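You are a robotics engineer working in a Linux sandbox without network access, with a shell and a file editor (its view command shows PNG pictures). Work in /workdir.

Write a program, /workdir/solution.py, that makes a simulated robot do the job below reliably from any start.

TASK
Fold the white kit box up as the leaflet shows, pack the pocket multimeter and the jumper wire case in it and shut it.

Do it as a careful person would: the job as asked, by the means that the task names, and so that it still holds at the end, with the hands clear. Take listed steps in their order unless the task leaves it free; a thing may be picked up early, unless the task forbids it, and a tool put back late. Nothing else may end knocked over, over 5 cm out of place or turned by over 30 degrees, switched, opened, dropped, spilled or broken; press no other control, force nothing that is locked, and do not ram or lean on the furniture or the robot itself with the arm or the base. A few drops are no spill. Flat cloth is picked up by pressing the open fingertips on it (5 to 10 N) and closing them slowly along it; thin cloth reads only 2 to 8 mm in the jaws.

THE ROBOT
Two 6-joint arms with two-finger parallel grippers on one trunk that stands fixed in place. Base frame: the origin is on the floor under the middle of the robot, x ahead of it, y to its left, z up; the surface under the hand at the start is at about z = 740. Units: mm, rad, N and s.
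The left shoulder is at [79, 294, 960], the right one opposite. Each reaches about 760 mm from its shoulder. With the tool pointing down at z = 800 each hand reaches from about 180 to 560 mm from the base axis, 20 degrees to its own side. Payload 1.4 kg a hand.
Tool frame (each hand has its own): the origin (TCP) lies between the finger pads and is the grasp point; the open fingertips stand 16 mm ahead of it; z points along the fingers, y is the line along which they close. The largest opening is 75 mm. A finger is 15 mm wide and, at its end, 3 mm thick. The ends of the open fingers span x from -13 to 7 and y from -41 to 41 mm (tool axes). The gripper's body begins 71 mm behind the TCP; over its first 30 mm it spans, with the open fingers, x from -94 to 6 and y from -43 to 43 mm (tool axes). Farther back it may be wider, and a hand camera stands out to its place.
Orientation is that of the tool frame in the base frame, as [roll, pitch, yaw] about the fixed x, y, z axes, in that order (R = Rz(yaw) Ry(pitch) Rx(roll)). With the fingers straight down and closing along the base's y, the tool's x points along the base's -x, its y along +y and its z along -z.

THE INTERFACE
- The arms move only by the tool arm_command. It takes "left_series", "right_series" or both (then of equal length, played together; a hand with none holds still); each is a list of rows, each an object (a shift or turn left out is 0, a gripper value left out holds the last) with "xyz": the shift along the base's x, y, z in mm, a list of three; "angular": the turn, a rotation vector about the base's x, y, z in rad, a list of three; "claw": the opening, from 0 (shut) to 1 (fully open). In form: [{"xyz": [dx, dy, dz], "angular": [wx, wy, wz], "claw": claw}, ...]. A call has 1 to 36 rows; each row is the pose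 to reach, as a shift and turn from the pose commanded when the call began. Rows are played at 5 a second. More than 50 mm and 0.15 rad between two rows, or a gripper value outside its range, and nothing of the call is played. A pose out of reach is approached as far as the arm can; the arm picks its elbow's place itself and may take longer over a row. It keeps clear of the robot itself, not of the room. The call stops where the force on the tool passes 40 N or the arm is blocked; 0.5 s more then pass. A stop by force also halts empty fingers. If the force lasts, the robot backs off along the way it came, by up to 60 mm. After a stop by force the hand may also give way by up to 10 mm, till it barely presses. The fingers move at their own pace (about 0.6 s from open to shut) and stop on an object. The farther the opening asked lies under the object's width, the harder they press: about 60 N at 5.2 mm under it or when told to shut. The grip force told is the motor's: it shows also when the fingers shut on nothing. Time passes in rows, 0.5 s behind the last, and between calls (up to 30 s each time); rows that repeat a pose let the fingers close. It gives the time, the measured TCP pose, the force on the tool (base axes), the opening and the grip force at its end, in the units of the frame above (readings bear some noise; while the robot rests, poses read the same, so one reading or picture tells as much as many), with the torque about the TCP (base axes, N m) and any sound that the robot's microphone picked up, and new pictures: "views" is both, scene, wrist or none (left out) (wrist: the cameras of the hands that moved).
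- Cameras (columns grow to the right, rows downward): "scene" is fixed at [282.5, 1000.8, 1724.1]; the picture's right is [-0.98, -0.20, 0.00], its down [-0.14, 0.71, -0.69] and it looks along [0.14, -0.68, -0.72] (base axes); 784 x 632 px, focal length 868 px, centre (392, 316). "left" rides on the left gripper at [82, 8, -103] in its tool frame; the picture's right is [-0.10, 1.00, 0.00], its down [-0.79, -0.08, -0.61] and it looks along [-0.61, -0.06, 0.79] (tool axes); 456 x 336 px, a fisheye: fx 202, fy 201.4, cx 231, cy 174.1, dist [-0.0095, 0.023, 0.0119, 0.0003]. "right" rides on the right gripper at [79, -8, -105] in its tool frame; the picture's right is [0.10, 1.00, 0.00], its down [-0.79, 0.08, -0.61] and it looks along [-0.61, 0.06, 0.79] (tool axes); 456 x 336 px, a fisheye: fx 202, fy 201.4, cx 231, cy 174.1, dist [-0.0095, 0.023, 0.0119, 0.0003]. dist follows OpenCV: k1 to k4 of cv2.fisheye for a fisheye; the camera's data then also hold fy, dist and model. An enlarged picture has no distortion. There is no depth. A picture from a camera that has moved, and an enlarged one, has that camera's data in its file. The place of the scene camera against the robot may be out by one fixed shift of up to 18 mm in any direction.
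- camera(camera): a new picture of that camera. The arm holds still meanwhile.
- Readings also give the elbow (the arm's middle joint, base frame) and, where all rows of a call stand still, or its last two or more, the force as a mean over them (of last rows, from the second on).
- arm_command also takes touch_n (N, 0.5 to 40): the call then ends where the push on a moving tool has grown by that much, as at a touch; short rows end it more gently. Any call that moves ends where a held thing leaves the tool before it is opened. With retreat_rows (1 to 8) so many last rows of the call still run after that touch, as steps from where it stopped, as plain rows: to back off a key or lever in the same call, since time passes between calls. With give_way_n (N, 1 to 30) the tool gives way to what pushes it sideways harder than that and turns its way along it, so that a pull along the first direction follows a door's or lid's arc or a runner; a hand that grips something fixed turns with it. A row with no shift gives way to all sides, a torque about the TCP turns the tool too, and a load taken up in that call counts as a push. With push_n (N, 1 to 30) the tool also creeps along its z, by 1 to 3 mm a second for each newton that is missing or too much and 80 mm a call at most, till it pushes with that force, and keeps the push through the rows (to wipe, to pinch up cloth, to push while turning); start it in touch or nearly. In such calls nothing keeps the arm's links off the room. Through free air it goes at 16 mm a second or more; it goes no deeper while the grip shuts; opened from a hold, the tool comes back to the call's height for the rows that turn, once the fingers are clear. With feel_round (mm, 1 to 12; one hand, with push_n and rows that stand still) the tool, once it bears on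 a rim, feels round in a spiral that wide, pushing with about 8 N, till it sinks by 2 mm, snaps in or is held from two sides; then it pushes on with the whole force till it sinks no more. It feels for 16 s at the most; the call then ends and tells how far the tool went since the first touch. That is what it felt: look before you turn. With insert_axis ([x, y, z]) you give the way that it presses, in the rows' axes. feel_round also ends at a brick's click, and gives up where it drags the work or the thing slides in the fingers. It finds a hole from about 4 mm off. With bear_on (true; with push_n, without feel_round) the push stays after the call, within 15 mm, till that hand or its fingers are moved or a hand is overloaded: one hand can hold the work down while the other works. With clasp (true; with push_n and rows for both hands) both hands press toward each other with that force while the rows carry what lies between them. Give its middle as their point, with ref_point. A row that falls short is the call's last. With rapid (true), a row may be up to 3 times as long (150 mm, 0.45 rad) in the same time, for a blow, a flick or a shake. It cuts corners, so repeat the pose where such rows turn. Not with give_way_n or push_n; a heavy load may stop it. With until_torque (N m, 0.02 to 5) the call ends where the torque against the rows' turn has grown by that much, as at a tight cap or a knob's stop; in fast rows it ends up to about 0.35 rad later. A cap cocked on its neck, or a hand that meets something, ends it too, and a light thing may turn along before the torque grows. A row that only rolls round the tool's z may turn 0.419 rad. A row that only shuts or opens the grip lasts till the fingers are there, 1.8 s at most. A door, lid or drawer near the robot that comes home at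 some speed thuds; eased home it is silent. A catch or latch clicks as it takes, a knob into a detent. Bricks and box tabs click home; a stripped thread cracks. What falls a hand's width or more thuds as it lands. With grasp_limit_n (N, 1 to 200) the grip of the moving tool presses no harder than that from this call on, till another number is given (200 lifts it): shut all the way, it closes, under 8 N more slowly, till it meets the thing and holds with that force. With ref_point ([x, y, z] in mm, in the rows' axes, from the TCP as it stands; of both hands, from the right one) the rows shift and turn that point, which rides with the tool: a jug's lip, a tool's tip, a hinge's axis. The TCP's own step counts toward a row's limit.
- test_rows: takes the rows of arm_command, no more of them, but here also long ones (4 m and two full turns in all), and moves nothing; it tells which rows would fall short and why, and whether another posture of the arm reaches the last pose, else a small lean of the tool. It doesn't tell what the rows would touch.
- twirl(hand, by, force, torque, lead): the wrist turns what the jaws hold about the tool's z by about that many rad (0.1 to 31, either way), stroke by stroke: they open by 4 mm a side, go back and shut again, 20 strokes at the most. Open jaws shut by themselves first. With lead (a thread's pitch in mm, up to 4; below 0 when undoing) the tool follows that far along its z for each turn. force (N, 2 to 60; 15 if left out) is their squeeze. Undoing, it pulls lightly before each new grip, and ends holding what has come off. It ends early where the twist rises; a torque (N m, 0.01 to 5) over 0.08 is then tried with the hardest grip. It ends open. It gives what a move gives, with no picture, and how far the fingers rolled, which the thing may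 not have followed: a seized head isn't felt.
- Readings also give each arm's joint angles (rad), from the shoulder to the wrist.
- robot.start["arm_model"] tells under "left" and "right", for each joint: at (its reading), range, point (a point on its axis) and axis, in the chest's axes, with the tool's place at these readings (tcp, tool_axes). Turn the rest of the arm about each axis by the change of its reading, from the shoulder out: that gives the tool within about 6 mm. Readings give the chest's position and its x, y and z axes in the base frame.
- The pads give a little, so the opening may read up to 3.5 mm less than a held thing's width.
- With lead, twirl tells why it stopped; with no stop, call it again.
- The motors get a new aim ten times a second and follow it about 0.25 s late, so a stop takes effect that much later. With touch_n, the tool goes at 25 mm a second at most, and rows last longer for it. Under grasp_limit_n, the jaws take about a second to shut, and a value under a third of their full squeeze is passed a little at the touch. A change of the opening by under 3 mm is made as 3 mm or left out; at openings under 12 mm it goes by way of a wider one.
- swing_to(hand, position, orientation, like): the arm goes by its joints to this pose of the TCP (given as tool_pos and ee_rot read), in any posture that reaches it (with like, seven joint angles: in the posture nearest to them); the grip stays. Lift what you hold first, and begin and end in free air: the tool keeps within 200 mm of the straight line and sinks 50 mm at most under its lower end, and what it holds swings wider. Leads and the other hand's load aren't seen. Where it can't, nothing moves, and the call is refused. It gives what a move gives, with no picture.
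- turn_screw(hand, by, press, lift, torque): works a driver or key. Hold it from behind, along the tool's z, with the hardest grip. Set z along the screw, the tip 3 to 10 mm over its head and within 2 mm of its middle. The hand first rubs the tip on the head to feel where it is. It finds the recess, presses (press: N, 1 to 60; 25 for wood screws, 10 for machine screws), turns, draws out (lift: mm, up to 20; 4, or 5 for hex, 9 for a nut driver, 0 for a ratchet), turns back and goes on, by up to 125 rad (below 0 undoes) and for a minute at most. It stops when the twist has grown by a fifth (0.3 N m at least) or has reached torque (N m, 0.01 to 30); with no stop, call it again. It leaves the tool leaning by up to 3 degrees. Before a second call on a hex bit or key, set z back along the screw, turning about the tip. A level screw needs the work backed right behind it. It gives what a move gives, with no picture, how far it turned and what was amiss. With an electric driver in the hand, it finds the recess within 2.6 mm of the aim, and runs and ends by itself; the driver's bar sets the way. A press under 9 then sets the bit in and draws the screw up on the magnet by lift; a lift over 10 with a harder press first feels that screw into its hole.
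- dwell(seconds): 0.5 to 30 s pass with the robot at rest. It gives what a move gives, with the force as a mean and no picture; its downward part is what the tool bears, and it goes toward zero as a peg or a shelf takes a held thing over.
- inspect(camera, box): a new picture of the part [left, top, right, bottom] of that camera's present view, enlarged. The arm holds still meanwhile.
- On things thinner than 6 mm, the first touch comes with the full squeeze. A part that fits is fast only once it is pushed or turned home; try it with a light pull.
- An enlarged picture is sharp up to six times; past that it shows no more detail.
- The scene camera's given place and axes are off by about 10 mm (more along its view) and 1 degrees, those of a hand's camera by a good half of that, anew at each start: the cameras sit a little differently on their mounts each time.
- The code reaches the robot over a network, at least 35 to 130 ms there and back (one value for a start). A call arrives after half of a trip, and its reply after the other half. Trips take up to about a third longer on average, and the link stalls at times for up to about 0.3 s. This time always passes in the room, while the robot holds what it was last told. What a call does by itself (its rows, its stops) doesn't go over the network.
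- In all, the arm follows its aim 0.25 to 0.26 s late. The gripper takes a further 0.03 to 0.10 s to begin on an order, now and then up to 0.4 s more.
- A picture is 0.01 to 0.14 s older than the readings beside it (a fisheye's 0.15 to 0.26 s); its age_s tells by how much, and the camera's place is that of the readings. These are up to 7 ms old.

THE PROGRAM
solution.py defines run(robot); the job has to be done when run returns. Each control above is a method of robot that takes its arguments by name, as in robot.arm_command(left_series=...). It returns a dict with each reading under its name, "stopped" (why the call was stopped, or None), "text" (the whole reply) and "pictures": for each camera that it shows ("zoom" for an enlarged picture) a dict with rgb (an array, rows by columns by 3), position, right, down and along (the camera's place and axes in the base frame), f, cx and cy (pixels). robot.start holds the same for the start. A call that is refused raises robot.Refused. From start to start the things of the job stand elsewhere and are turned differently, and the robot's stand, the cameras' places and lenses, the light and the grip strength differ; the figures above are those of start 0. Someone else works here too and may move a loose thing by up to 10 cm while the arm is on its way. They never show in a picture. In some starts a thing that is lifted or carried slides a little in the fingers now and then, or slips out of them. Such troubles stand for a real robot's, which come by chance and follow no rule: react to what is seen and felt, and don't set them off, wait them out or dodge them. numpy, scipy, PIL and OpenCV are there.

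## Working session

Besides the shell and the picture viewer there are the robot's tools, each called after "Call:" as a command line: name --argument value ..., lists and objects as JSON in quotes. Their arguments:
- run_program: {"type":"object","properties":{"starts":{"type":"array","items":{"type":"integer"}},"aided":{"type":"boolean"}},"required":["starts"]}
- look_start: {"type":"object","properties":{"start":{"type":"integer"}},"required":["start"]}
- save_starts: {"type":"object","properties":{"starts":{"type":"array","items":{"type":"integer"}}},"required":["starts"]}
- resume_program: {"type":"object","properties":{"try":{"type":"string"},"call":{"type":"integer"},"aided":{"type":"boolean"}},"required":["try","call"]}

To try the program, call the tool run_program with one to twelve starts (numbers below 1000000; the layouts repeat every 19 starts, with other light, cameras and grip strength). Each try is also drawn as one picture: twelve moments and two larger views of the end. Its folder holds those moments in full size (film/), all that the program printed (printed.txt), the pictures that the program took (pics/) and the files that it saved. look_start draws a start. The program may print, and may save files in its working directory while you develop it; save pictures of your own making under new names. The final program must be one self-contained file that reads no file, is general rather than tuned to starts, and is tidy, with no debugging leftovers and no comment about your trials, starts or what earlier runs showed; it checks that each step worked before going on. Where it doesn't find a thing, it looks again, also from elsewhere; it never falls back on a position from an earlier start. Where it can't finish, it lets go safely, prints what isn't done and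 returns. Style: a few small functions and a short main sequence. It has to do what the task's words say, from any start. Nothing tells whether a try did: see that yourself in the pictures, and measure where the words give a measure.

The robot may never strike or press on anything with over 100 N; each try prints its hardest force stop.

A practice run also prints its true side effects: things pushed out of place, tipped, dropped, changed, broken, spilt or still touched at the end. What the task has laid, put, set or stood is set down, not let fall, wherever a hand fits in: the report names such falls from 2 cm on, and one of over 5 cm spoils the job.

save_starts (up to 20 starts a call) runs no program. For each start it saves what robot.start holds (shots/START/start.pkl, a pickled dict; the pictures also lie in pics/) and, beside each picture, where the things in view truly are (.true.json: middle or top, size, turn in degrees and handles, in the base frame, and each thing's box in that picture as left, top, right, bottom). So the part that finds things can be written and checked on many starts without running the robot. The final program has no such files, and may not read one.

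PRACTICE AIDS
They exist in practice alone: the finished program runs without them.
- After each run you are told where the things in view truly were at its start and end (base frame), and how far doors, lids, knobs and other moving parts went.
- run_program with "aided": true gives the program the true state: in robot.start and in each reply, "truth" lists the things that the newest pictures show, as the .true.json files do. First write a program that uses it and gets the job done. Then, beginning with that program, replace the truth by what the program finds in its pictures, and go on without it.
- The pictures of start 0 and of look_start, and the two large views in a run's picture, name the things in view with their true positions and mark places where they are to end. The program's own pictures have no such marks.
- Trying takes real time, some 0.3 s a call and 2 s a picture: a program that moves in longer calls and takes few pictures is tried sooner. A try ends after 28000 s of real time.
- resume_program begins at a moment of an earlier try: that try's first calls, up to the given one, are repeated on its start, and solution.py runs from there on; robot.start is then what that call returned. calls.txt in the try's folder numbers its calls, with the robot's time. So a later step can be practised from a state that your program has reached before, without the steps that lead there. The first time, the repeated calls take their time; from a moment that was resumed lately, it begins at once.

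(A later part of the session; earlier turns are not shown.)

```bash
cd /workdir && cat src/b_motion.py
```

```text
# ---------------------------------------------------------------- moving

class Step(NamedTuple):
    """Where a hand is truly to be, how wide open, and with what force it is to push there."""
    pose: np.ndarray
    width: float
    force: np.ndarray = np.zeros(3)
    at: np.ndarray = TIP

    def moved(self, offset):
        return self._replace(pose=shift(*offset) @ self.pose)

    def lifted(self, height):
        return Step(shift(0, 0, height) @ self.pose, self.width, at=self.at)

    def back(self, distance):
        return Step(self.pose @ shift(0, 0, -distance), self.width)

    def toward(self, other, share):
        return Step(blend(self.pose, other.pose, share),
                    *(a + (b - a) * share for a, b in zip(self[1:], other[1:])))


def other(hand):
    return HANDS[hand == 'left']


def parked(hand):
    return Step(chain(hand, np.array([-0.6, 0.0, 1.55, 1.3, np.pi / 2, 0]))[0], WIDEST)


def stride(A, B, pace):
    """How many rows it takes from one pose to the next at so many mm a row."""
    angle = np.linalg.norm(rotvec(B[:3, :3] @ A[:3, :3].T))
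    return max(np.linalg.norm(B[:3, 3] - A[:3, 3]), 310 * angle) / pace


def apart(bulk, other_bulk):
    """The room between two arms, the lesser of that in their true and in their commanded postures."""
    pairs = zip(*(b[:, :, FINGERTIP_BALLS:].reshape(2, -1, 4) for b in (bulk, other_bulk)))
    return min((cdist(a[:, :3], b[:, :3]) - a[:, 3:] - b[:, 3]).min() for a, b in pairs) - 8


class Arm:
    def __init__(self, hand, reply):
        self.hand = hand
        self.errors = ARM_ERRORS
        self.mount = None  # the camera's frame in the tool's
        self.trim = np.zeros(6)  # what is added to the command against the joints' friction
        self.read(reply)
        self.command = self.reading
        self.step = Step(self.pose, WIDEST)

    def read(self, reply):
        turned = Rotation.from_euler('xyz', reply[self.hand + '_ee_rot']).as_matrix()
        self.reading = pose(turned, reply[self.hand + '_tool_pos'])
        self.width, self.joints = reply[self.hand + '_gripper_width'], reply[self.hand + '_joint angles']

    @property
    def pose(self):
        return true_pose(self.hand, self.reading, self.errors)

    def strain(self, step):
        """How far the soft joints give under the step's force, and what share that is of the most they may give."""
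        if not step.force.any():
            return np.zeros(6), 0
        T, axes, points = chain(self.hand, joints_for(self.hand, step.pose))
        levers = np.cross(axes, apply(T, step.at) - points)
        give = levers @ step.force / JOINT_STIFFNESS
        share = max(np.linalg.norm(give @ levers) / 142, np.linalg.norm(give @ axes) / 0.41, np.abs(give).max() / 0.26)
        return give / max(share, 1), share

    def aim(self, step):
        """The joint angles to command so that the arm truly rests at the step's pose under the step's force."""
        q = joints_for(self.hand, inverse(footing(self.hand, self.errors)) @ step.pose)
        return q - self.errors[:6] + self.strain(step)[0]

    def command_for(self, step):
        return chain(self.hand, self.aim(step) + self.trim)[0]

    def postures(self, steps):
        """The joint angles at the steps: as they truly will be, and as they are commanded."""
        return np.array([[joints_for(self.hand, step.pose) for step in steps], [self.aim(step) for step in steps]])

    def bulk(self, steps, postures=None, width=None):
        return np.array([[arm_balls(self.hand, q, width or step.width) for q, step in zip(angles, steps)]
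                         for angles in (self.postures(steps) if postures is None else postures)])


class Rig:
    """The robot's two arms and what they must keep clear of."""

    def __init__(self, robot):
        self.robot = robot
        self.arms = {hand: Arm(hand, robot.start) for hand in HANDS}
        self.belief = Belief()
        self.things = {}  # blocks, by name
        self.table = None  # the corners of its top
        self.worker = 'left'  # the hand that last came to the box
        self.clicks = 0

    @property
    def box(self):
        return self.belief.box

    def note(self, reply):
        for arm in self.arms.values():
            arm.read(reply)
        self.clicks += ''.join(re.findall('heard.*', reply['text'])).count('click')
        debug_reply(self, reply)
        return reply

    def wait(self, seconds):
        self.note(self.robot.dwell(seconds=seconds))

    def play(self, hand, steps, pace=10, rest=0, squeeze=None):
        """Lead a hand through the steps at so many mm a row. Returns what a stop has left of them."""
        arm, rows = self.arms[hand], []
        last, command = arm.step, arm.command
        for step in steps:
            count = int(max(stride(last.pose, step.pose, pace), stride(command, arm.command_for(step), pace))) + 1
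            for i in range(count):
                between = last.toward(step, (i + 1) / count)
                aim = arm.command_for(between)
                parts = int(stride(command, aim, 45)) + 1
                rows += [(blend(command, aim, (k + 1) / parts), between) for k in range(parts)]
                command = aim
            last = step
        rows += rows[-1:] * rest
        options = {'grasp_limit_n': squeeze} if squeeze else {}
        for first in range(0, len(rows), 36):
            part = rows[first:first + 36]
            series = [{'xyz': (T[:3, 3] - arm.command[:3, 3]).tolist(),
                       'angular': rotvec(T[:3, :3] @ arm.command[:3, :3].T).tolist(),
                       'claw': float(np.clip(step.width / WIDEST, 0, 1))} for T, step in part]
            reply = self.note(self.robot.arm_command(**{hand + '_series': series}, **options))
            arm.command, arm.step = part[-1]
            if reply['stopped'] or 'out of reach' in reply['text']:
                debug('STOP', (reply['stopped'] or '')[:200], [l for l in reply['text'].split('\n') if 'reach' in l])
                row = re.search(r'row (\d+)', reply['stopped'] or '')
                left = [step for _, step in rows[first + (min(int(row[1]), len(part)) - 1 if row else 0):]]
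                self.anchor(hand)
                arm.step = Step(arm.pose, left[0].width)
                return left
        return []

    def anchor(self, hand):
        """After a stop the commanded pose is not known. Command the pose that is read."""
        arm = self.arms[hand]
        arm.command, arm.trim = arm.reading, np.zeros(6)
        with contextlib.suppress(self.robot.Refused):
            self.note(self.robot.swing_to(
                hand=hand, position=arm.reading[:3, 3].tolist(), like=list(arm.joints),
                orientation=Rotation.from_matrix(arm.reading[:3, :3]).as_euler('xyz').tolist()))

    def move(self, hand, steps, **options):
        """As play, but it takes the way up again after a jolt."""
        for _ in range(3):
            steps = self.play(hand, steps, **options)
            if not steps:
                return
        raise Failed(f'the {hand} hand is held up')

    def settle(self, hand, within=1.0):
        """Lead the command on till the hand has truly come to its step."""
        arm = self.arms[hand]
        for _ in range(3):
            if stride(arm.pose, arm.step.pose, within) < 1:
                break
            arm.trim = np.clip(arm.trim + joints_for(hand, arm.step.pose) - joints_for(hand, arm.pose), -0.15, 0.15)
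            self.move(hand, [arm.step], pace=20, rest=1)

    def grip(self, hand, width, squeeze=FIRM):
        self.move(hand, [self.arms[hand].step._replace(width=width)], rest=2, squeeze=squeeze)
        return self.arms[hand].width

    def clearance(self, hand, steps, box=None, moving=(), working=True, mate=None, but=(), also=()):
        """The least room, in mm, that the arm has at these steps from its joints' ends and from all around."""
        arm, rest = self.arms[hand], self.arms[other(hand)]
        postures = arm.postures(steps)
        angles = postures.reshape(-1, 6)
        room = {'joints': 150 * np.minimum(angles - JOINT_RANGE[:, 0], JOINT_RANGE[:, 1] - angles).min()}
        room['strain'] = 100 * (1.15 - max(arm.strain(step)[1] for step in steps))
        if min(room.values()) > -10:
            both = arm.bulk(steps, postures)
            room['arm'] = apart(both, rest.bulk([rest.step]) if mate is None else mate)
            wide = arm.bulk(steps, postures, WIDEST).reshape(-1, 4)
            room['stand'] = min(block.gaps(wide).min() - 20 for block in STAND)
            bulk = both[0, :, FINGERTIP_BALLS if working else 0:].reshape(-1, 4)
            for block in [TABLE_TOP, *(box or self.box).blocks(moving), *also]:
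                room[block.name] = min(2 * block.gaps(bulk).min(), room.get(block.name, np.inf))
            for name, block in self.things.items():
                if name not in but:
                    room[name] = block.gaps(both[0].reshape(-1, 4)).min() - 8
        self.tightest = min(room, key=room.get)
        return room[self.tightest]

    def alone(self, hand, steps, **options):
        """The clearance with the other arm parked."""
        return self.clearance(hand, steps, mate=self.arms[other(hand)].bulk([parked(other(hand))]), **options)

    def let_go(self, hand):
        """If a hand is pressing on something, lift it off."""
        step = self.arms[hand].step
        if step.force.any():
            self.give_way(other(hand), [step.lifted(60)])
            self.move(hand, [step.lifted(0), step.lifted(60)], pace=20)

    def give_way(self, hand, steps):
        """Park a hand if it is idle and in the way of the other one's steps. Returns whether it was."""
        in_way = self.idle(hand) and apart(self.arms[other(hand)].bulk(steps), self.arms[hand].bulk([self.arms[hand].step])) < 12
        if in_way:
            self.move(hand, self.way_to(hand, parked(hand))[0], pace=42)
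        return in_way

    def way_to(self, hand, goal):
        """The lowest way through free air that has room enough, or else the one with the most, and that room."""
        start = self.arms[hand].step
        ends = min(self.clearance(hand, [start, goal], working=False), 16)
        home, best = joints_for(hand, parked(hand).pose), (None, -np.inf)
        for lift, homeward in sorted(itertools.product((0, 50, 100, 150), (0, 0.3, 0.6, 1)), key=lambda w: w[0] + 200 * w[1]):
            a, b = (joints_for(hand, step.moved(lift * Z).pose) for step in (start, goal))
            middle = (a + b) / 2 * (1 - homeward) + home * homeward
            arc = [*np.linspace(a, middle, 6, endpoint=False), *np.linspace(middle, b, 7)]
            way = [Step(chain(hand, q)[0], goal.width) for q in arc]
            way = [start.moved(lift / 2 * Z)] + way + [goal.moved(lift / 2 * Z), goal]
            best = max(best, (way, self.clearance(hand, way, working=False)), key=lambda pair: pair[1])
            if best[1] > ends - 2:
                break
        return thinned([start] + best[0], 40), best[1]

    def travel(self, hand, goal):
        """Bring a hand to a step through free air."""
        self.let_go(hand)
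        arm = self.arms[hand]
        arm.trim, arm.errors = np.zeros(6), self.belief.errors(hand)
        way, room = self.way_to(hand, goal)
        if self.give_way(other(hand), way):
            way, room = self.way_to(hand, goal)
        debug_travel(self, hand, way, room)
        self.move(hand, way, pace=42)

    def idle(self, hand):
        return not self.arms[hand].step.force.any()

    def park(self, hand):
        if stride(self.arms[hand].step.pose, parked(hand).pose, 10) > 1:
            self.travel(hand, parked(hand))


def thinned(steps, pace):
    """The steps after the first, without those that lie less than a row apart."""
    kept = steps[:1]
    for step, following in zip(steps[1:], steps[2:]):
        if stride(kept[-1].pose, following.pose, pace) > 1:
            kept.append(step)
    return kept[1:] + steps[-1:]


def best_of(what, options, room_of):
    """The option that leaves the most room, less what it costs. Options are pairs of cost and choice."""
    best = (-np.inf, -np.inf, None)
    for cost, option in sorted(options, key=lambda pair: pair[0]):
        if 20 - cost <= best[0]:
            break
        room = room_of(option)
        merit = np.interp(room, (-100, -2, 0, 6, 20), (-2000, -1000, -30, 6, 20)) - cost
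        if merit > best[0]:
            best = merit, room, option
    debug_plan(what, best[2], room_of)
    if best[1] < -2:
        raise NoRoom(f'no room to {what}')
    return best[2]
```

```bash
cd /workdir && cat src/c_vision.py
```

```text
# ---------------------------------------------------------------- seeing

class Picture:
    """What a hand's fisheye camera shows. Its frame is where the camera is taken to be."""

    def __init__(self, rig, hand):
        rig.wait(0.5)
        data = rig.robot.camera(camera=hand)['pictures'][hand]
        self.hand, self.readings = hand, {h: (arm.reading, arm.width) for h, arm in rig.arms.items()}
        self.rgb = cv2.GaussianBlur(data['rgb'].astype('f4'), (0, 0), 0.6)
        self.table_level = np.median(np.r_[self.rgb[greenness(*self.rgb.T).T > 0.9, 1], 90])
        self.focal, self.centre = np.array([data['f'], data['fy']]), np.array([data['cx'], data['cy']]) - 0.5
        self.distortion = np.r_[data['dist'][::-1], 1]
        axes = Rotation.from_matrix(np.array([data['right'], data['down'], data['along']]).T).as_matrix()
        self.frame = pose(axes, data['position'])
        self.mount = inverse(rig.arms[hand].reading) @ self.frame
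        self.errors = None  # of its arm in this posture, once they are known

    def place(self, rig, errors=None):
        """Work out where the camera was, and what of the arms stood in its view."""
        balls, errors = [], self.errors if errors is None else errors
        for hand, (reading, width) in self.readings.items():
            T = true_pose(hand, reading, errors if hand == self.hand and errors is not None else rig.belief.errors(hand))
            balls.append(arm_balls(hand, joints_for(hand, T), width))
            if hand == self.hand:
                self.frame = T @ rig.arms[hand].mount
                balls[-1] = balls[-1][:GRIPPER_BALLS - 4]
        self.eye, self.balls = self.frame[:3, 3], np.vstack(balls) + (0, 0, 0, 3)
        return self

    def pixels(self, points, frame=None):
        local = apply(inverse(self.frame if frame is None else frame), points)
        radius = np.hypot(local[..., :1], local[..., 1:2]) + 1e-9
        angle = np.minimum(np.arctan2(radius, local[..., 2:]), 1.5)
        return self.centre + self.focal * local[..., :2] / radius * angle * np.polyval(self.distortion, angle ** 2)

    def within(self, pixels):
        return (np.abs(pixels - (228, 168)) < (226, 166)).all(-1) & (np.linalg.norm(pixels - self.centre, axis=-1) < 222)

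    def shows(self, points):
        far, centres = np.linalg.norm(points - self.eye, axis=-1, keepdims=True), self.balls[:, :3] - self.eye
        depth = (points - self.eye) / far @ centres.T
        hidden = ((centres ** 2).sum(1) - depth ** 2 < self.balls[:, 3] ** 2) & (depth > 0) & (depth < far)
        return self.within(self.pixels(points)) & ~hidden.any(-1)

    def colours(self, pixels):
        """Red, green and blue at these pixels."""
        return np.moveaxis(cv2.remap(self.rgb, pixels.astype('f4'), None, cv2.INTER_LINEAR), -1, 0) * self.within(pixels)

    def whiteness(self, red, green, blue):
        return (1 - greenness(red, green, blue)) * (red > 0.6 * self.table_level)


def greenness(red, green, blue):
    """1 on the table, 0 on anything grey, white or blue."""
    return np.clip(((green - red) / (green + red + 1) - 0.03) / 0.08, 0, 1) * (blue < 1.15 * green)


FINGER_MARKS = np.array([(4.5, -39.4, 13.9), (6.5, -61.0, -63.0), (4.5, 39.4, 13.9), (2.8, 62.5, -69.6)])  # left hand


def mounting(pictures):
    """How a camera sits on its hand, from where the open fingers' tips and outer corners show.

    The fingers are what stays dark in all the pictures."""
    first = pictures[0]
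    light = np.max([p.rgb[..., 1] + 3 * np.maximum(p.rgb[..., 1] - p.rgb[..., 0], 0) for p in pictures], 0)
    light = cv2.resize(light, None, fx=4, fy=4)
    finger, around = np.percentile(light[560:1200, 320:1520], (15, 75))
    parts = cv2.connectedComponents(np.uint8(light < 0.6 * finger + 0.4 * around))[1]
    dark = (np.argwhere(parts[:1160] == parts[-1, 920])[:, ::-1] - 1.5) / 4
    marks = FINGER_MARKS if first.hand == 'left' else FINGER_MARKS[[2, 3, 0, 1]] * (1, -1, 1)
    seen = []
    for side, way in ((-1, (0, -1)), (-1, (-1, 0)), (1, (0, -1)), (1, (1, 0))):
        half = dark[side * (dark[:, 0] - first.centre[0]) > 0]
        seen.append(half[half @ way > (half @ way).max() - 1.5].mean(0))

    def mount(x):
        return first.mount @ pose(rotation(0.008 * x[:3]), 7 * x[3:])

    fit = least_squares(lambda x: np.r_[(first.pixels(marks, mount(x)) - seen).ravel() / 0.4, x], np.zeros(6))
    debug(' mount', first.hand, fit.cost, fit.x)
    return mount(fit.x) if fit.cost < 25 else None


def drawn_blank():
    """The flat blank at two cells a mm: each cell holds the number of its panel, from 1, or 0."""
    sheet = np.zeros((1100, 700), np.uint8)
    for number, panel in enumerate(PANELS.values(), 1):
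        cv2.fillPoly(sheet, [np.int32((panel.outline + SHEET_CORNER) * 32)], number, shift=4)
    return sheet


def blank_edges(spacing=5):
    """Points along the panels' outlines, on both faces: the panel's number, the point, the way along and the way out."""
    edges = []
    for number, panel in enumerate(PANELS.values()):
        sense = np.sign(cv2.contourArea(np.float32(panel.outline), True))
        for a, b in zip(np.array(panel.outline), np.roll(panel.outline, -1, 0)):
            length, along = np.linalg.norm(b - a), np.r_[unit(b - a), 0]
            for distance in np.arange((length / 2 - 2) % spacing + 2, length - 2, spacing):
                edges += [(number, np.r_[a, z] + distance * along, along, sense * cross(along, Z)) for z in (0, CARD)]
    return map(np.array, zip(*edges))


SHEET_CORNER = np.array([175, 210])
SHEET = drawn_blank()
EDGE_PANELS, EDGE_POINTS, EDGE_WAYS, EDGE_NORMALS = blank_edges()


def covered(box, eye, points):
    """Whether the box lies on the lines of sight from the eye through these points."""
    hit = np.zeros(points.shape[:-1], bool)
    for number, frame in enumerate(box.frames.values(), 1):
        start, ways = apply(inverse(frame), eye), (points - eye) @ frame[:3, :3]
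        for height in (0, CARD / 2, CARD):
            far = (height - start[2]) / (ways[..., 2] + 1e-9)
            cells = 2 * (start[:2] + far[..., None] * ways[..., :2] + SHEET_CORNER) + 0.5
            cells = np.clip(cells, 0, (699, 1099)).astype(int)
            hit |= (SHEET[cells[..., 1], cells[..., 0]] == number) & (far > 0)
    return hit


def edge_points(box, edges=slice(None), beside=0):
    frames = np.array(list(box.frames.values()))[EDGE_PANELS[edges]]
    return np.einsum('nij,nj->ni', frames[:, :3, :3], (EDGE_POINTS + beside)[edges]) + frames[:, :3, 3]


def bare(rig, eye, points, but=None):
    """Whether the lines of sight through these points go on to the table, past the things on it."""
    if rig.table is None:
        return np.ones(points.shape[:-1], bool)
    ground = eye + (points - eye) * (eye[2] - TABLE) / np.maximum(eye[2] - points[..., 2:], 1)
    hidden = [block.grown(6).covers(eye, points) for name, block in rig.things.items() if name != but]
    return (on_top(rig.table, ground) > 6) & ~np.any(hidden, 0)


def outline(rig, box, picture):
    """The edge points where the box stands out against the table, with their pixels and the outward normals there."""
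    points, eye = edge_points(box), picture.eye
    faces = (EDGE_POINTS - CARD / 2) * Z
    ways, *sides = (edge_points(box, beside=v) - points for v in (EDGE_WAYS, EDGE_NORMALS, faces))
    outward = np.cross(points - eye, ways)
    square = np.linalg.norm(outward, axis=1) > 0.3 * np.linalg.norm(points - eye, axis=1)
    signs = [np.sign((side * outward).sum(1)) for side in sides]
    outward *= (signs[0] / np.linalg.norm(outward, axis=1))[:, None]
    edges = np.flatnonzero(square & (signs[0] == signs[1]))
    around = points[edges] + np.array([0.7, 2.5, 4])[:, None, None] * outward[edges]
    edges = edges[~covered(box, eye, around).any(0) & picture.shows(around[1]) & bare(rig, eye, around[1])]
    pixels = picture.pixels(points[edges])
    normals = (picture.pixels((points + ways)[edges]) - pixels) @ [[0, -1], [1, 0]]
    normals *= np.sign(((picture.pixels((points + outward)[edges]) - pixels) * normals).sum(1, keepdims=True))
    return edges, pixels, normals / np.linalg.norm(normals, axis=1, keepdims=True)


def card_edges(picture, pixels, normals, reach):
    """How far out along each normal the card gives way to the table, in pixels, and whether it does within reach.

    The card's cut edge is dark, so the change is looked for in hue rather than in brightness."""
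    places = np.arange(-reach.max() - 9, reach.max() + 4, 0.5)
    red, green, blue = picture.colours(pixels[:, None] + places[:, None] * normals[:, None])
    white, table = np.float32(picture.whiteness(red, green, blue)), np.float32(greenness(red, green, blue))
    hue = green - red * np.median(np.r_[green[white > 0.9] / red[white > 0.9], 1])
    white, table = cv2.blur(white, (16, 1)), cv2.blur(table, (4, 1))
    likely = (np.roll(white, 8, 1) > 0.3) & (np.roll(table, 3, 1) < 0.5) & (np.roll(table, -4, 1) > 0.7)
    likely &= np.abs(places) <= reach[:, None]
    rise = np.roll(hue, -2, 1) - np.roll(hue, 2, 1)
    rows, best = np.arange(len(rise)), np.argmax(rise * likely / (1 + (places / reach[:, None]) ** 2), 1)
    before, peak, after = (np.roll(rise, -k, 1)[rows, best] for k in (-1, 0, 1))
    fine = np.clip((before - after) / np.minimum(before - 2 * peak + after, -1e-6) / 4, -0.5, 0.5)
    return places[best] + fine, likely[rows, best] & (peak > 4)


def fit_outline(rig, picture, least=0.5):
    """Correct the belief by the box's outline in a picture. Returns whether at least this share of it was found."""
    belief, hand = rig.belief, picture.hand
    prior = np.r_[belief.mean, np.zeros(6)]
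    spread = block_diag(belief.spread, np.diag(JOINT_SLACK ** 2))
    nudges = np.diag(np.sqrt(np.diag(spread)) / 1000)

    def scene(x):
        errors = x[ARM_PART[hand]] + np.r_[x[-6:], np.zeros(5)]
        return believed_box(x), true_pose(hand, picture.readings[hand][0], errors) @ rig.arms[hand].mount, errors

    x = prior
    for doubt in (3, 3, 2, 1, 0.5, 0.2, 0, 0):
        box, _, errors = scene(x)
        edges, pixels, normals = outline(rig, box, picture.place(rig, errors))
        if len(edges) < 20:
            return False
        slopes = np.array([((picture.pixels(edge_points(box, edges), frame) - pixels) * normals).sum(1) / nudge.sum()
                           for nudge in nudges for box, frame, _ in [scene(x + nudge)]]).T
        reach = np.clip(doubt * np.sqrt((slopes @ spread * slopes).sum(1)), 2.5, 36)
        offsets, found = card_edges(picture, pixels, normals, reach)
        change = np.zeros(len(x))
        for scale in (2, 1, 0.5, 0.25, 0.2):
            weighted = slopes.T * found / (1 + ((offsets - slopes @ change) / (scale * reach)) ** 2)
            certainty = np.linalg.inv(spread) + weighted @ slopes
            change = np.linalg.solve(certainty, weighted @ offsets + np.linalg.solve(spread, prior - x))
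        x = x + change
    fitting = found & (np.abs(offsets - slopes @ change) < 1)
    surprise = np.sqrt((x - prior) @ np.linalg.solve(spread, x - prior))
    debug_fit(picture, pixels, fitting, surprise, offsets - slopes @ change)
    if fitting.mean() < least or surprise > 8:
        return False
    belief.update(x[:-6], np.linalg.inv(certainty)[:-6, :-6])
    picture.errors = scene(x)[2]
    return True


CELL = 3
TABLE_CELLS = np.dstack([*np.mgrid[60:800:CELL, -560:720:CELL], np.full((247, 427), TABLE)])


def table_view(picture):
    """The colours at the table's cells; black where the picture does not show them."""
    shown = cv2.resize(np.uint8(picture.shows(TABLE_CELLS[::4, ::4])), TABLE_CELLS.shape[1::-1]) > 0
    return picture.colours(picture.pixels(TABLE_CELLS)) * shown


def search(pictures, evidence, covers, guess, yaws, size, rim=4):
    """Where on the table a thing's outline matches the evidence best, as x, y and yaw, and how well, up to 1.

    The evidence is 1 for the thing and -1 for the table; covers(frame, eye, points) tells what the thing hides."""
    reach = np.arange(-(size // CELL), size // CELL + 1) * CELL
    points = np.dstack([*np.meshgrid(reach + guess[0], reach + guess[1], indexing='ij'), np.full(2 * reach.shape, TABLE)])
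    ring, best = np.ones((2 * rim + 1,) * 2, np.uint8), (-1, None)
    evidence = [cv2.medianBlur(signs, 5) for signs in evidence]
    for yaw in yaws:
        masks = [np.float32(covers(on_table(*guess[:2], yaw), picture.eye, points)) for picture in pictures]
        match = 1
        for border in (cv2.erode, cv2.dilate):
            patterns = [mask - border(mask, ring) for mask in masks]
            score, seen = (sum(cv2.filter2D(kind(a), -1, kind(b), borderType=cv2.BORDER_CONSTANT)
                               for a, b in zip(evidence, patterns)) for kind in (np.positive, np.abs))
            match = match * np.maximum(score / (seen + np.abs(patterns).sum((1, 2)).max() / 2), 0)
        cell = np.unravel_index(match.argmax(), match.shape)
        best = max(best, (match[cell] ** 0.5, (*TABLE_CELLS[cell][:2], yaw)))
    return best[1], best[0]


def table_outline(pictures):
    """The corners of as much of the table top as has been seen."""
    green = np.uint8(sum(greenness(*table_view(picture)) > 0.9 for picture in pictures) > 0)
    parts, sizes = cv2.connectedComponentsWithStats(cv2.morphologyEx(green, cv2.MORPH_OPEN, np.ones((4, 4))))[1:3]
    return cv2.convexHull(np.float32(TABLE_CELLS[(parts > 0) & (sizes[parts, cv2.CC_STAT_AREA] > 400), :2]))[:, 0]


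def on_top(corners, points):
    """How far the points lie within the table's edges."""
    sides = np.roll(corners, -1, 0) - corners
    inward = sides[:, ::-1] * (-1, 1) / np.linalg.norm(sides, axis=1, keepdims=True)
    return (points[..., :2] @ inward.T - (corners * inward).sum(1)).min(-1)


def white_things(rig, picture, but=None):
    """1 at the table's cells that something white hides, -1 at those that show."""
    colours = table_view(picture.place(rig))
    return np.float32(picture.whiteness(*colours) - greenness(*colours)) * bare(rig, picture.eye, TABLE_CELLS, but)


def find_box(rig, picture, turns):
    """Search a picture for the box, as far as it is believed to be folded, and fit its outline."""
    evidence, angles, before = [white_things(rig, picture)], rig.box.angles, (rig.belief.mean, rig.belief.spread)
    place = rig.belief.mean[PLACE_PART]
    for yaws, rim in ((turns, 7), (np.arange(-3, 4, 2), 4)):
        place, match = search([picture], evidence, lambda frame, eye, points: covered(Box(frame, angles), eye, points),
                              place, place[2] + yaws, 340, rim)
    debug(' box', np.array(place), str(round(match, 2)))
    rig.belief.reset(PLACE_PART, place, (12, 12, 4))
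    if match > 0.15 and fit_outline(rig, picture):
        return True
    rig.belief.update(*before)
    return False


def gauge(rig, picture, name):
    """The angle at which a panel hides just what it does of the table. Where several do, the expected one."""
    evidence, expected = white_things(rig, picture), rig.box.angles[name]
    near = (evidence != 0) & (np.linalg.norm(TABLE_CELLS - rig.box.crease(name)[:3, 3], axis=-1) < 260)
    return max([expected, *range(-18, 121, 6)], key=lambda angle: evidence[near] @ covered(
        rig.box.folded({name: angle}), picture.eye, TABLE_CELLS[near]) - 20 * (angle != expected) - abs(angle - expected) / 5)


def leaflet_at(frame, thickness=150):
    return Block('leaflet', frame @ turn(Y, 27), (0, -210, 0), (thickness, 210, 297))


def find_leaflet(rig, pictures):
    evidence = [white_things(rig, p) * ~covered(rig.box, p.eye, TABLE_CELLS) for p in pictures]
    place = 620, 150, 0
    for turns in (range(-40, 41, 5), range(-6, 7, 2), range(-2, 3)):
        place, match = search(pictures, evidence, lambda frame, eye, points: leaflet_at(frame, 3).covers(eye, points),
                              place, place[2] + np.array(turns), 300)
    debug(' leaflet', np.array(place), round(match, 2))
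    if match > 0.3:
        rig.things['leaflet'] = leaflet_at(on_table(*place))
    return match > 0.3


ITEM_SIZES = {'jumper wire case': (50, 115, 18), 'pocket multimeter': (54, 108, 16)}


def item_at(name, frame):
    width, length, height = ITEM_SIZES[name]
    return Block(name, frame, (-width / 2, -length / 2, 0), (width / 2, length / 2, height))


def find_item(rig, name, pictures):
    """Search the table for an item by its outline. The case is the one with blue on it."""
    evidence = []
    for picture in pictures:
        red, green, blue = table_view(picture.place(rig))
        bluish = cv2.blur(np.float32((blue > 1.25 * green) & (blue > 1.5 * red)), (25, 25)) > 0.015
        shown = (green > 0) & bare(rig, picture.eye, TABLE_CELLS, name) & ~covered(rig.box, picture.eye, TABLE_CELLS)
        evidence.append(np.float32(1 - 2 * greenness(red, green, blue)) * shown * (bluish == (name == 'jumper wire case')))
    last = rig.things[name].frame if name in rig.things else on_table(450, -200, 0)
    place = *last[:2, 3], heading(last)
    for turns in (range(-90, 90, 10), range(-8, 9, 2), range(-2, 3)):
        place, match = search(pictures, evidence, lambda frame, eye, points: item_at(name, frame).covers(eye, points),
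                              place, place[2] + np.array(turns), 110, rim=3)
    debug(' item', name, np.array(place), round(match, 2))
    if match > 0.4:
        rig.things[name] = item_at(name, on_table(*place))
    return match > 0.4


SURVEY_VIEWS = (  # the hand, its place and its pointing
    ('left', (330, 330, 960), (0, 0, 0)), ('left', (370, 100, 970), (180, 20, 180)), ('left', (330, -20, 950), (0, 0, 0)),
    ('left', (330, 120, 900), (0, 0, -90)), ('left', (330, 200, 880), (0, 0, 70)),
    ('right', (330, 50, 880), (0, 0, -30)), ('right', (330, 0, 900), (0, 0, 90)), ('right', (330, -50, 950), (0, 0, 0)),
    ('right', (420, -220, 980), (180, 25, 180)), ('right', (330, -300, 960), (0, 0, 0)))


def survey(rig):
    """Learn how the cameras and the arms stand, and where the blank, the table, the leaflet and the items are."""
    for offset in ((0, 0, 0), (-30, 45, 20), (-30, -45, 20)):
        pictures = []
        rig.belief.reset(PLACE_PART, (380, 100, 0), 100)
        for hand, place, way in SURVEY_VIEWS:
            rig.park(other(hand))
            rig.travel(hand, Step(pose(pointing(*way), np.add(place, offset)), WIDEST))
            pictures.append(Picture(rig, hand))
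        for hand, arm in rig.arms.items():
            arm.mount = mounting([picture for picture in pictures if picture.hand == hand])
        if any(arm.mount is None for arm in rig.arms.values()):
            continue
        if not any(find_box(rig, picture, np.arange(-48, 49, 6)) for picture in pictures):
            continue
        for picture in pictures:
            fit_outline(rig, picture)
        rig.table = table_outline([picture.place(rig) for picture in pictures[:3] + pictures[-3:]])
        if find_leaflet(rig, pictures[:3]) and all([find_item(rig, name, pictures[-3:]) for name in ITEM_SIZES]):
            return
    raise Failed('not all the things could be found')


def vantage(rig, hand, target, distance):
    """Bring a hand's camera to where it sees the target past the fingers, and take a picture."""
    options = []
    for azimuth, tilt, share in itertools.product((90, 125, 160, 55), (0, 15, 30), (1, 0.8)):
        axes = pointing(heading(rig.box.frame) + SIDE[hand] * azimuth, tilt, 180)
        sight = np.array([80, 0, -104]) + distance * share * np.array([-0.21, 0, 0.98])
        options.append((abs(azimuth - 90) / 10 + tilt / 5 + 20 * (1 - share), Step(pose(axes, target - axes @ sight), WIDEST)))
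    room = rig.alone if rig.idle(other(hand)) else rig.clearance
    rig.travel(hand, best_of('look', options, lambda step: room(hand, [step], working=False)))
    return Picture(rig, hand)


def overview(rig, names=()):
    """Look at the box from above, find it anew, and read the angles of the named creases."""
    middle = 0.7 * np.mean([np.mean(PANELS[name].outline, 0)[1] for name in names] or [60])
    for hand in (rig.worker, other(rig.worker)):
        picture = vantage(rig, hand, apply(rig.box.frame, (0, middle, 0)), 330)
        rig.belief.loosen()
        if fit_outline(rig, picture, 0.75) or find_box(rig, picture, np.arange(-30, 31, 6)):
            rig.belief.expect({name: gauge(rig, picture, name) for name in names}, 5)
            if fit_outline(rig, picture):
                return
        rig.park(hand)
    raise Failed('the box is not to be seen')


def look(rig, hand):
    """Correct the belief, and this hand's aim, by a picture from where the hand stands."""
    picture = Picture(rig, hand)
    rig.belief.loosen()
    if not fit_outline(rig, picture):
        raise Failed('the box is not where it was')
    rig.arms[hand].errors = picture.errors
    debug_look(rig, picture)


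def seek(rig, name):
    """Look for an item where it was last, and then over the rest of the table."""
    last = rig.things[name].frame[:3, 3]
    for target in (last, *((x, y, TABLE) for x, y in ((420, -250), (540, -200), (300, -300), (400, -100)))):
        try:
            if find_item(rig, name, [vantage(rig, 'right', target, 300)]):
                return
        except NoRoom:
            continue
    raise Failed(f'the {name} is not to be seen')
```

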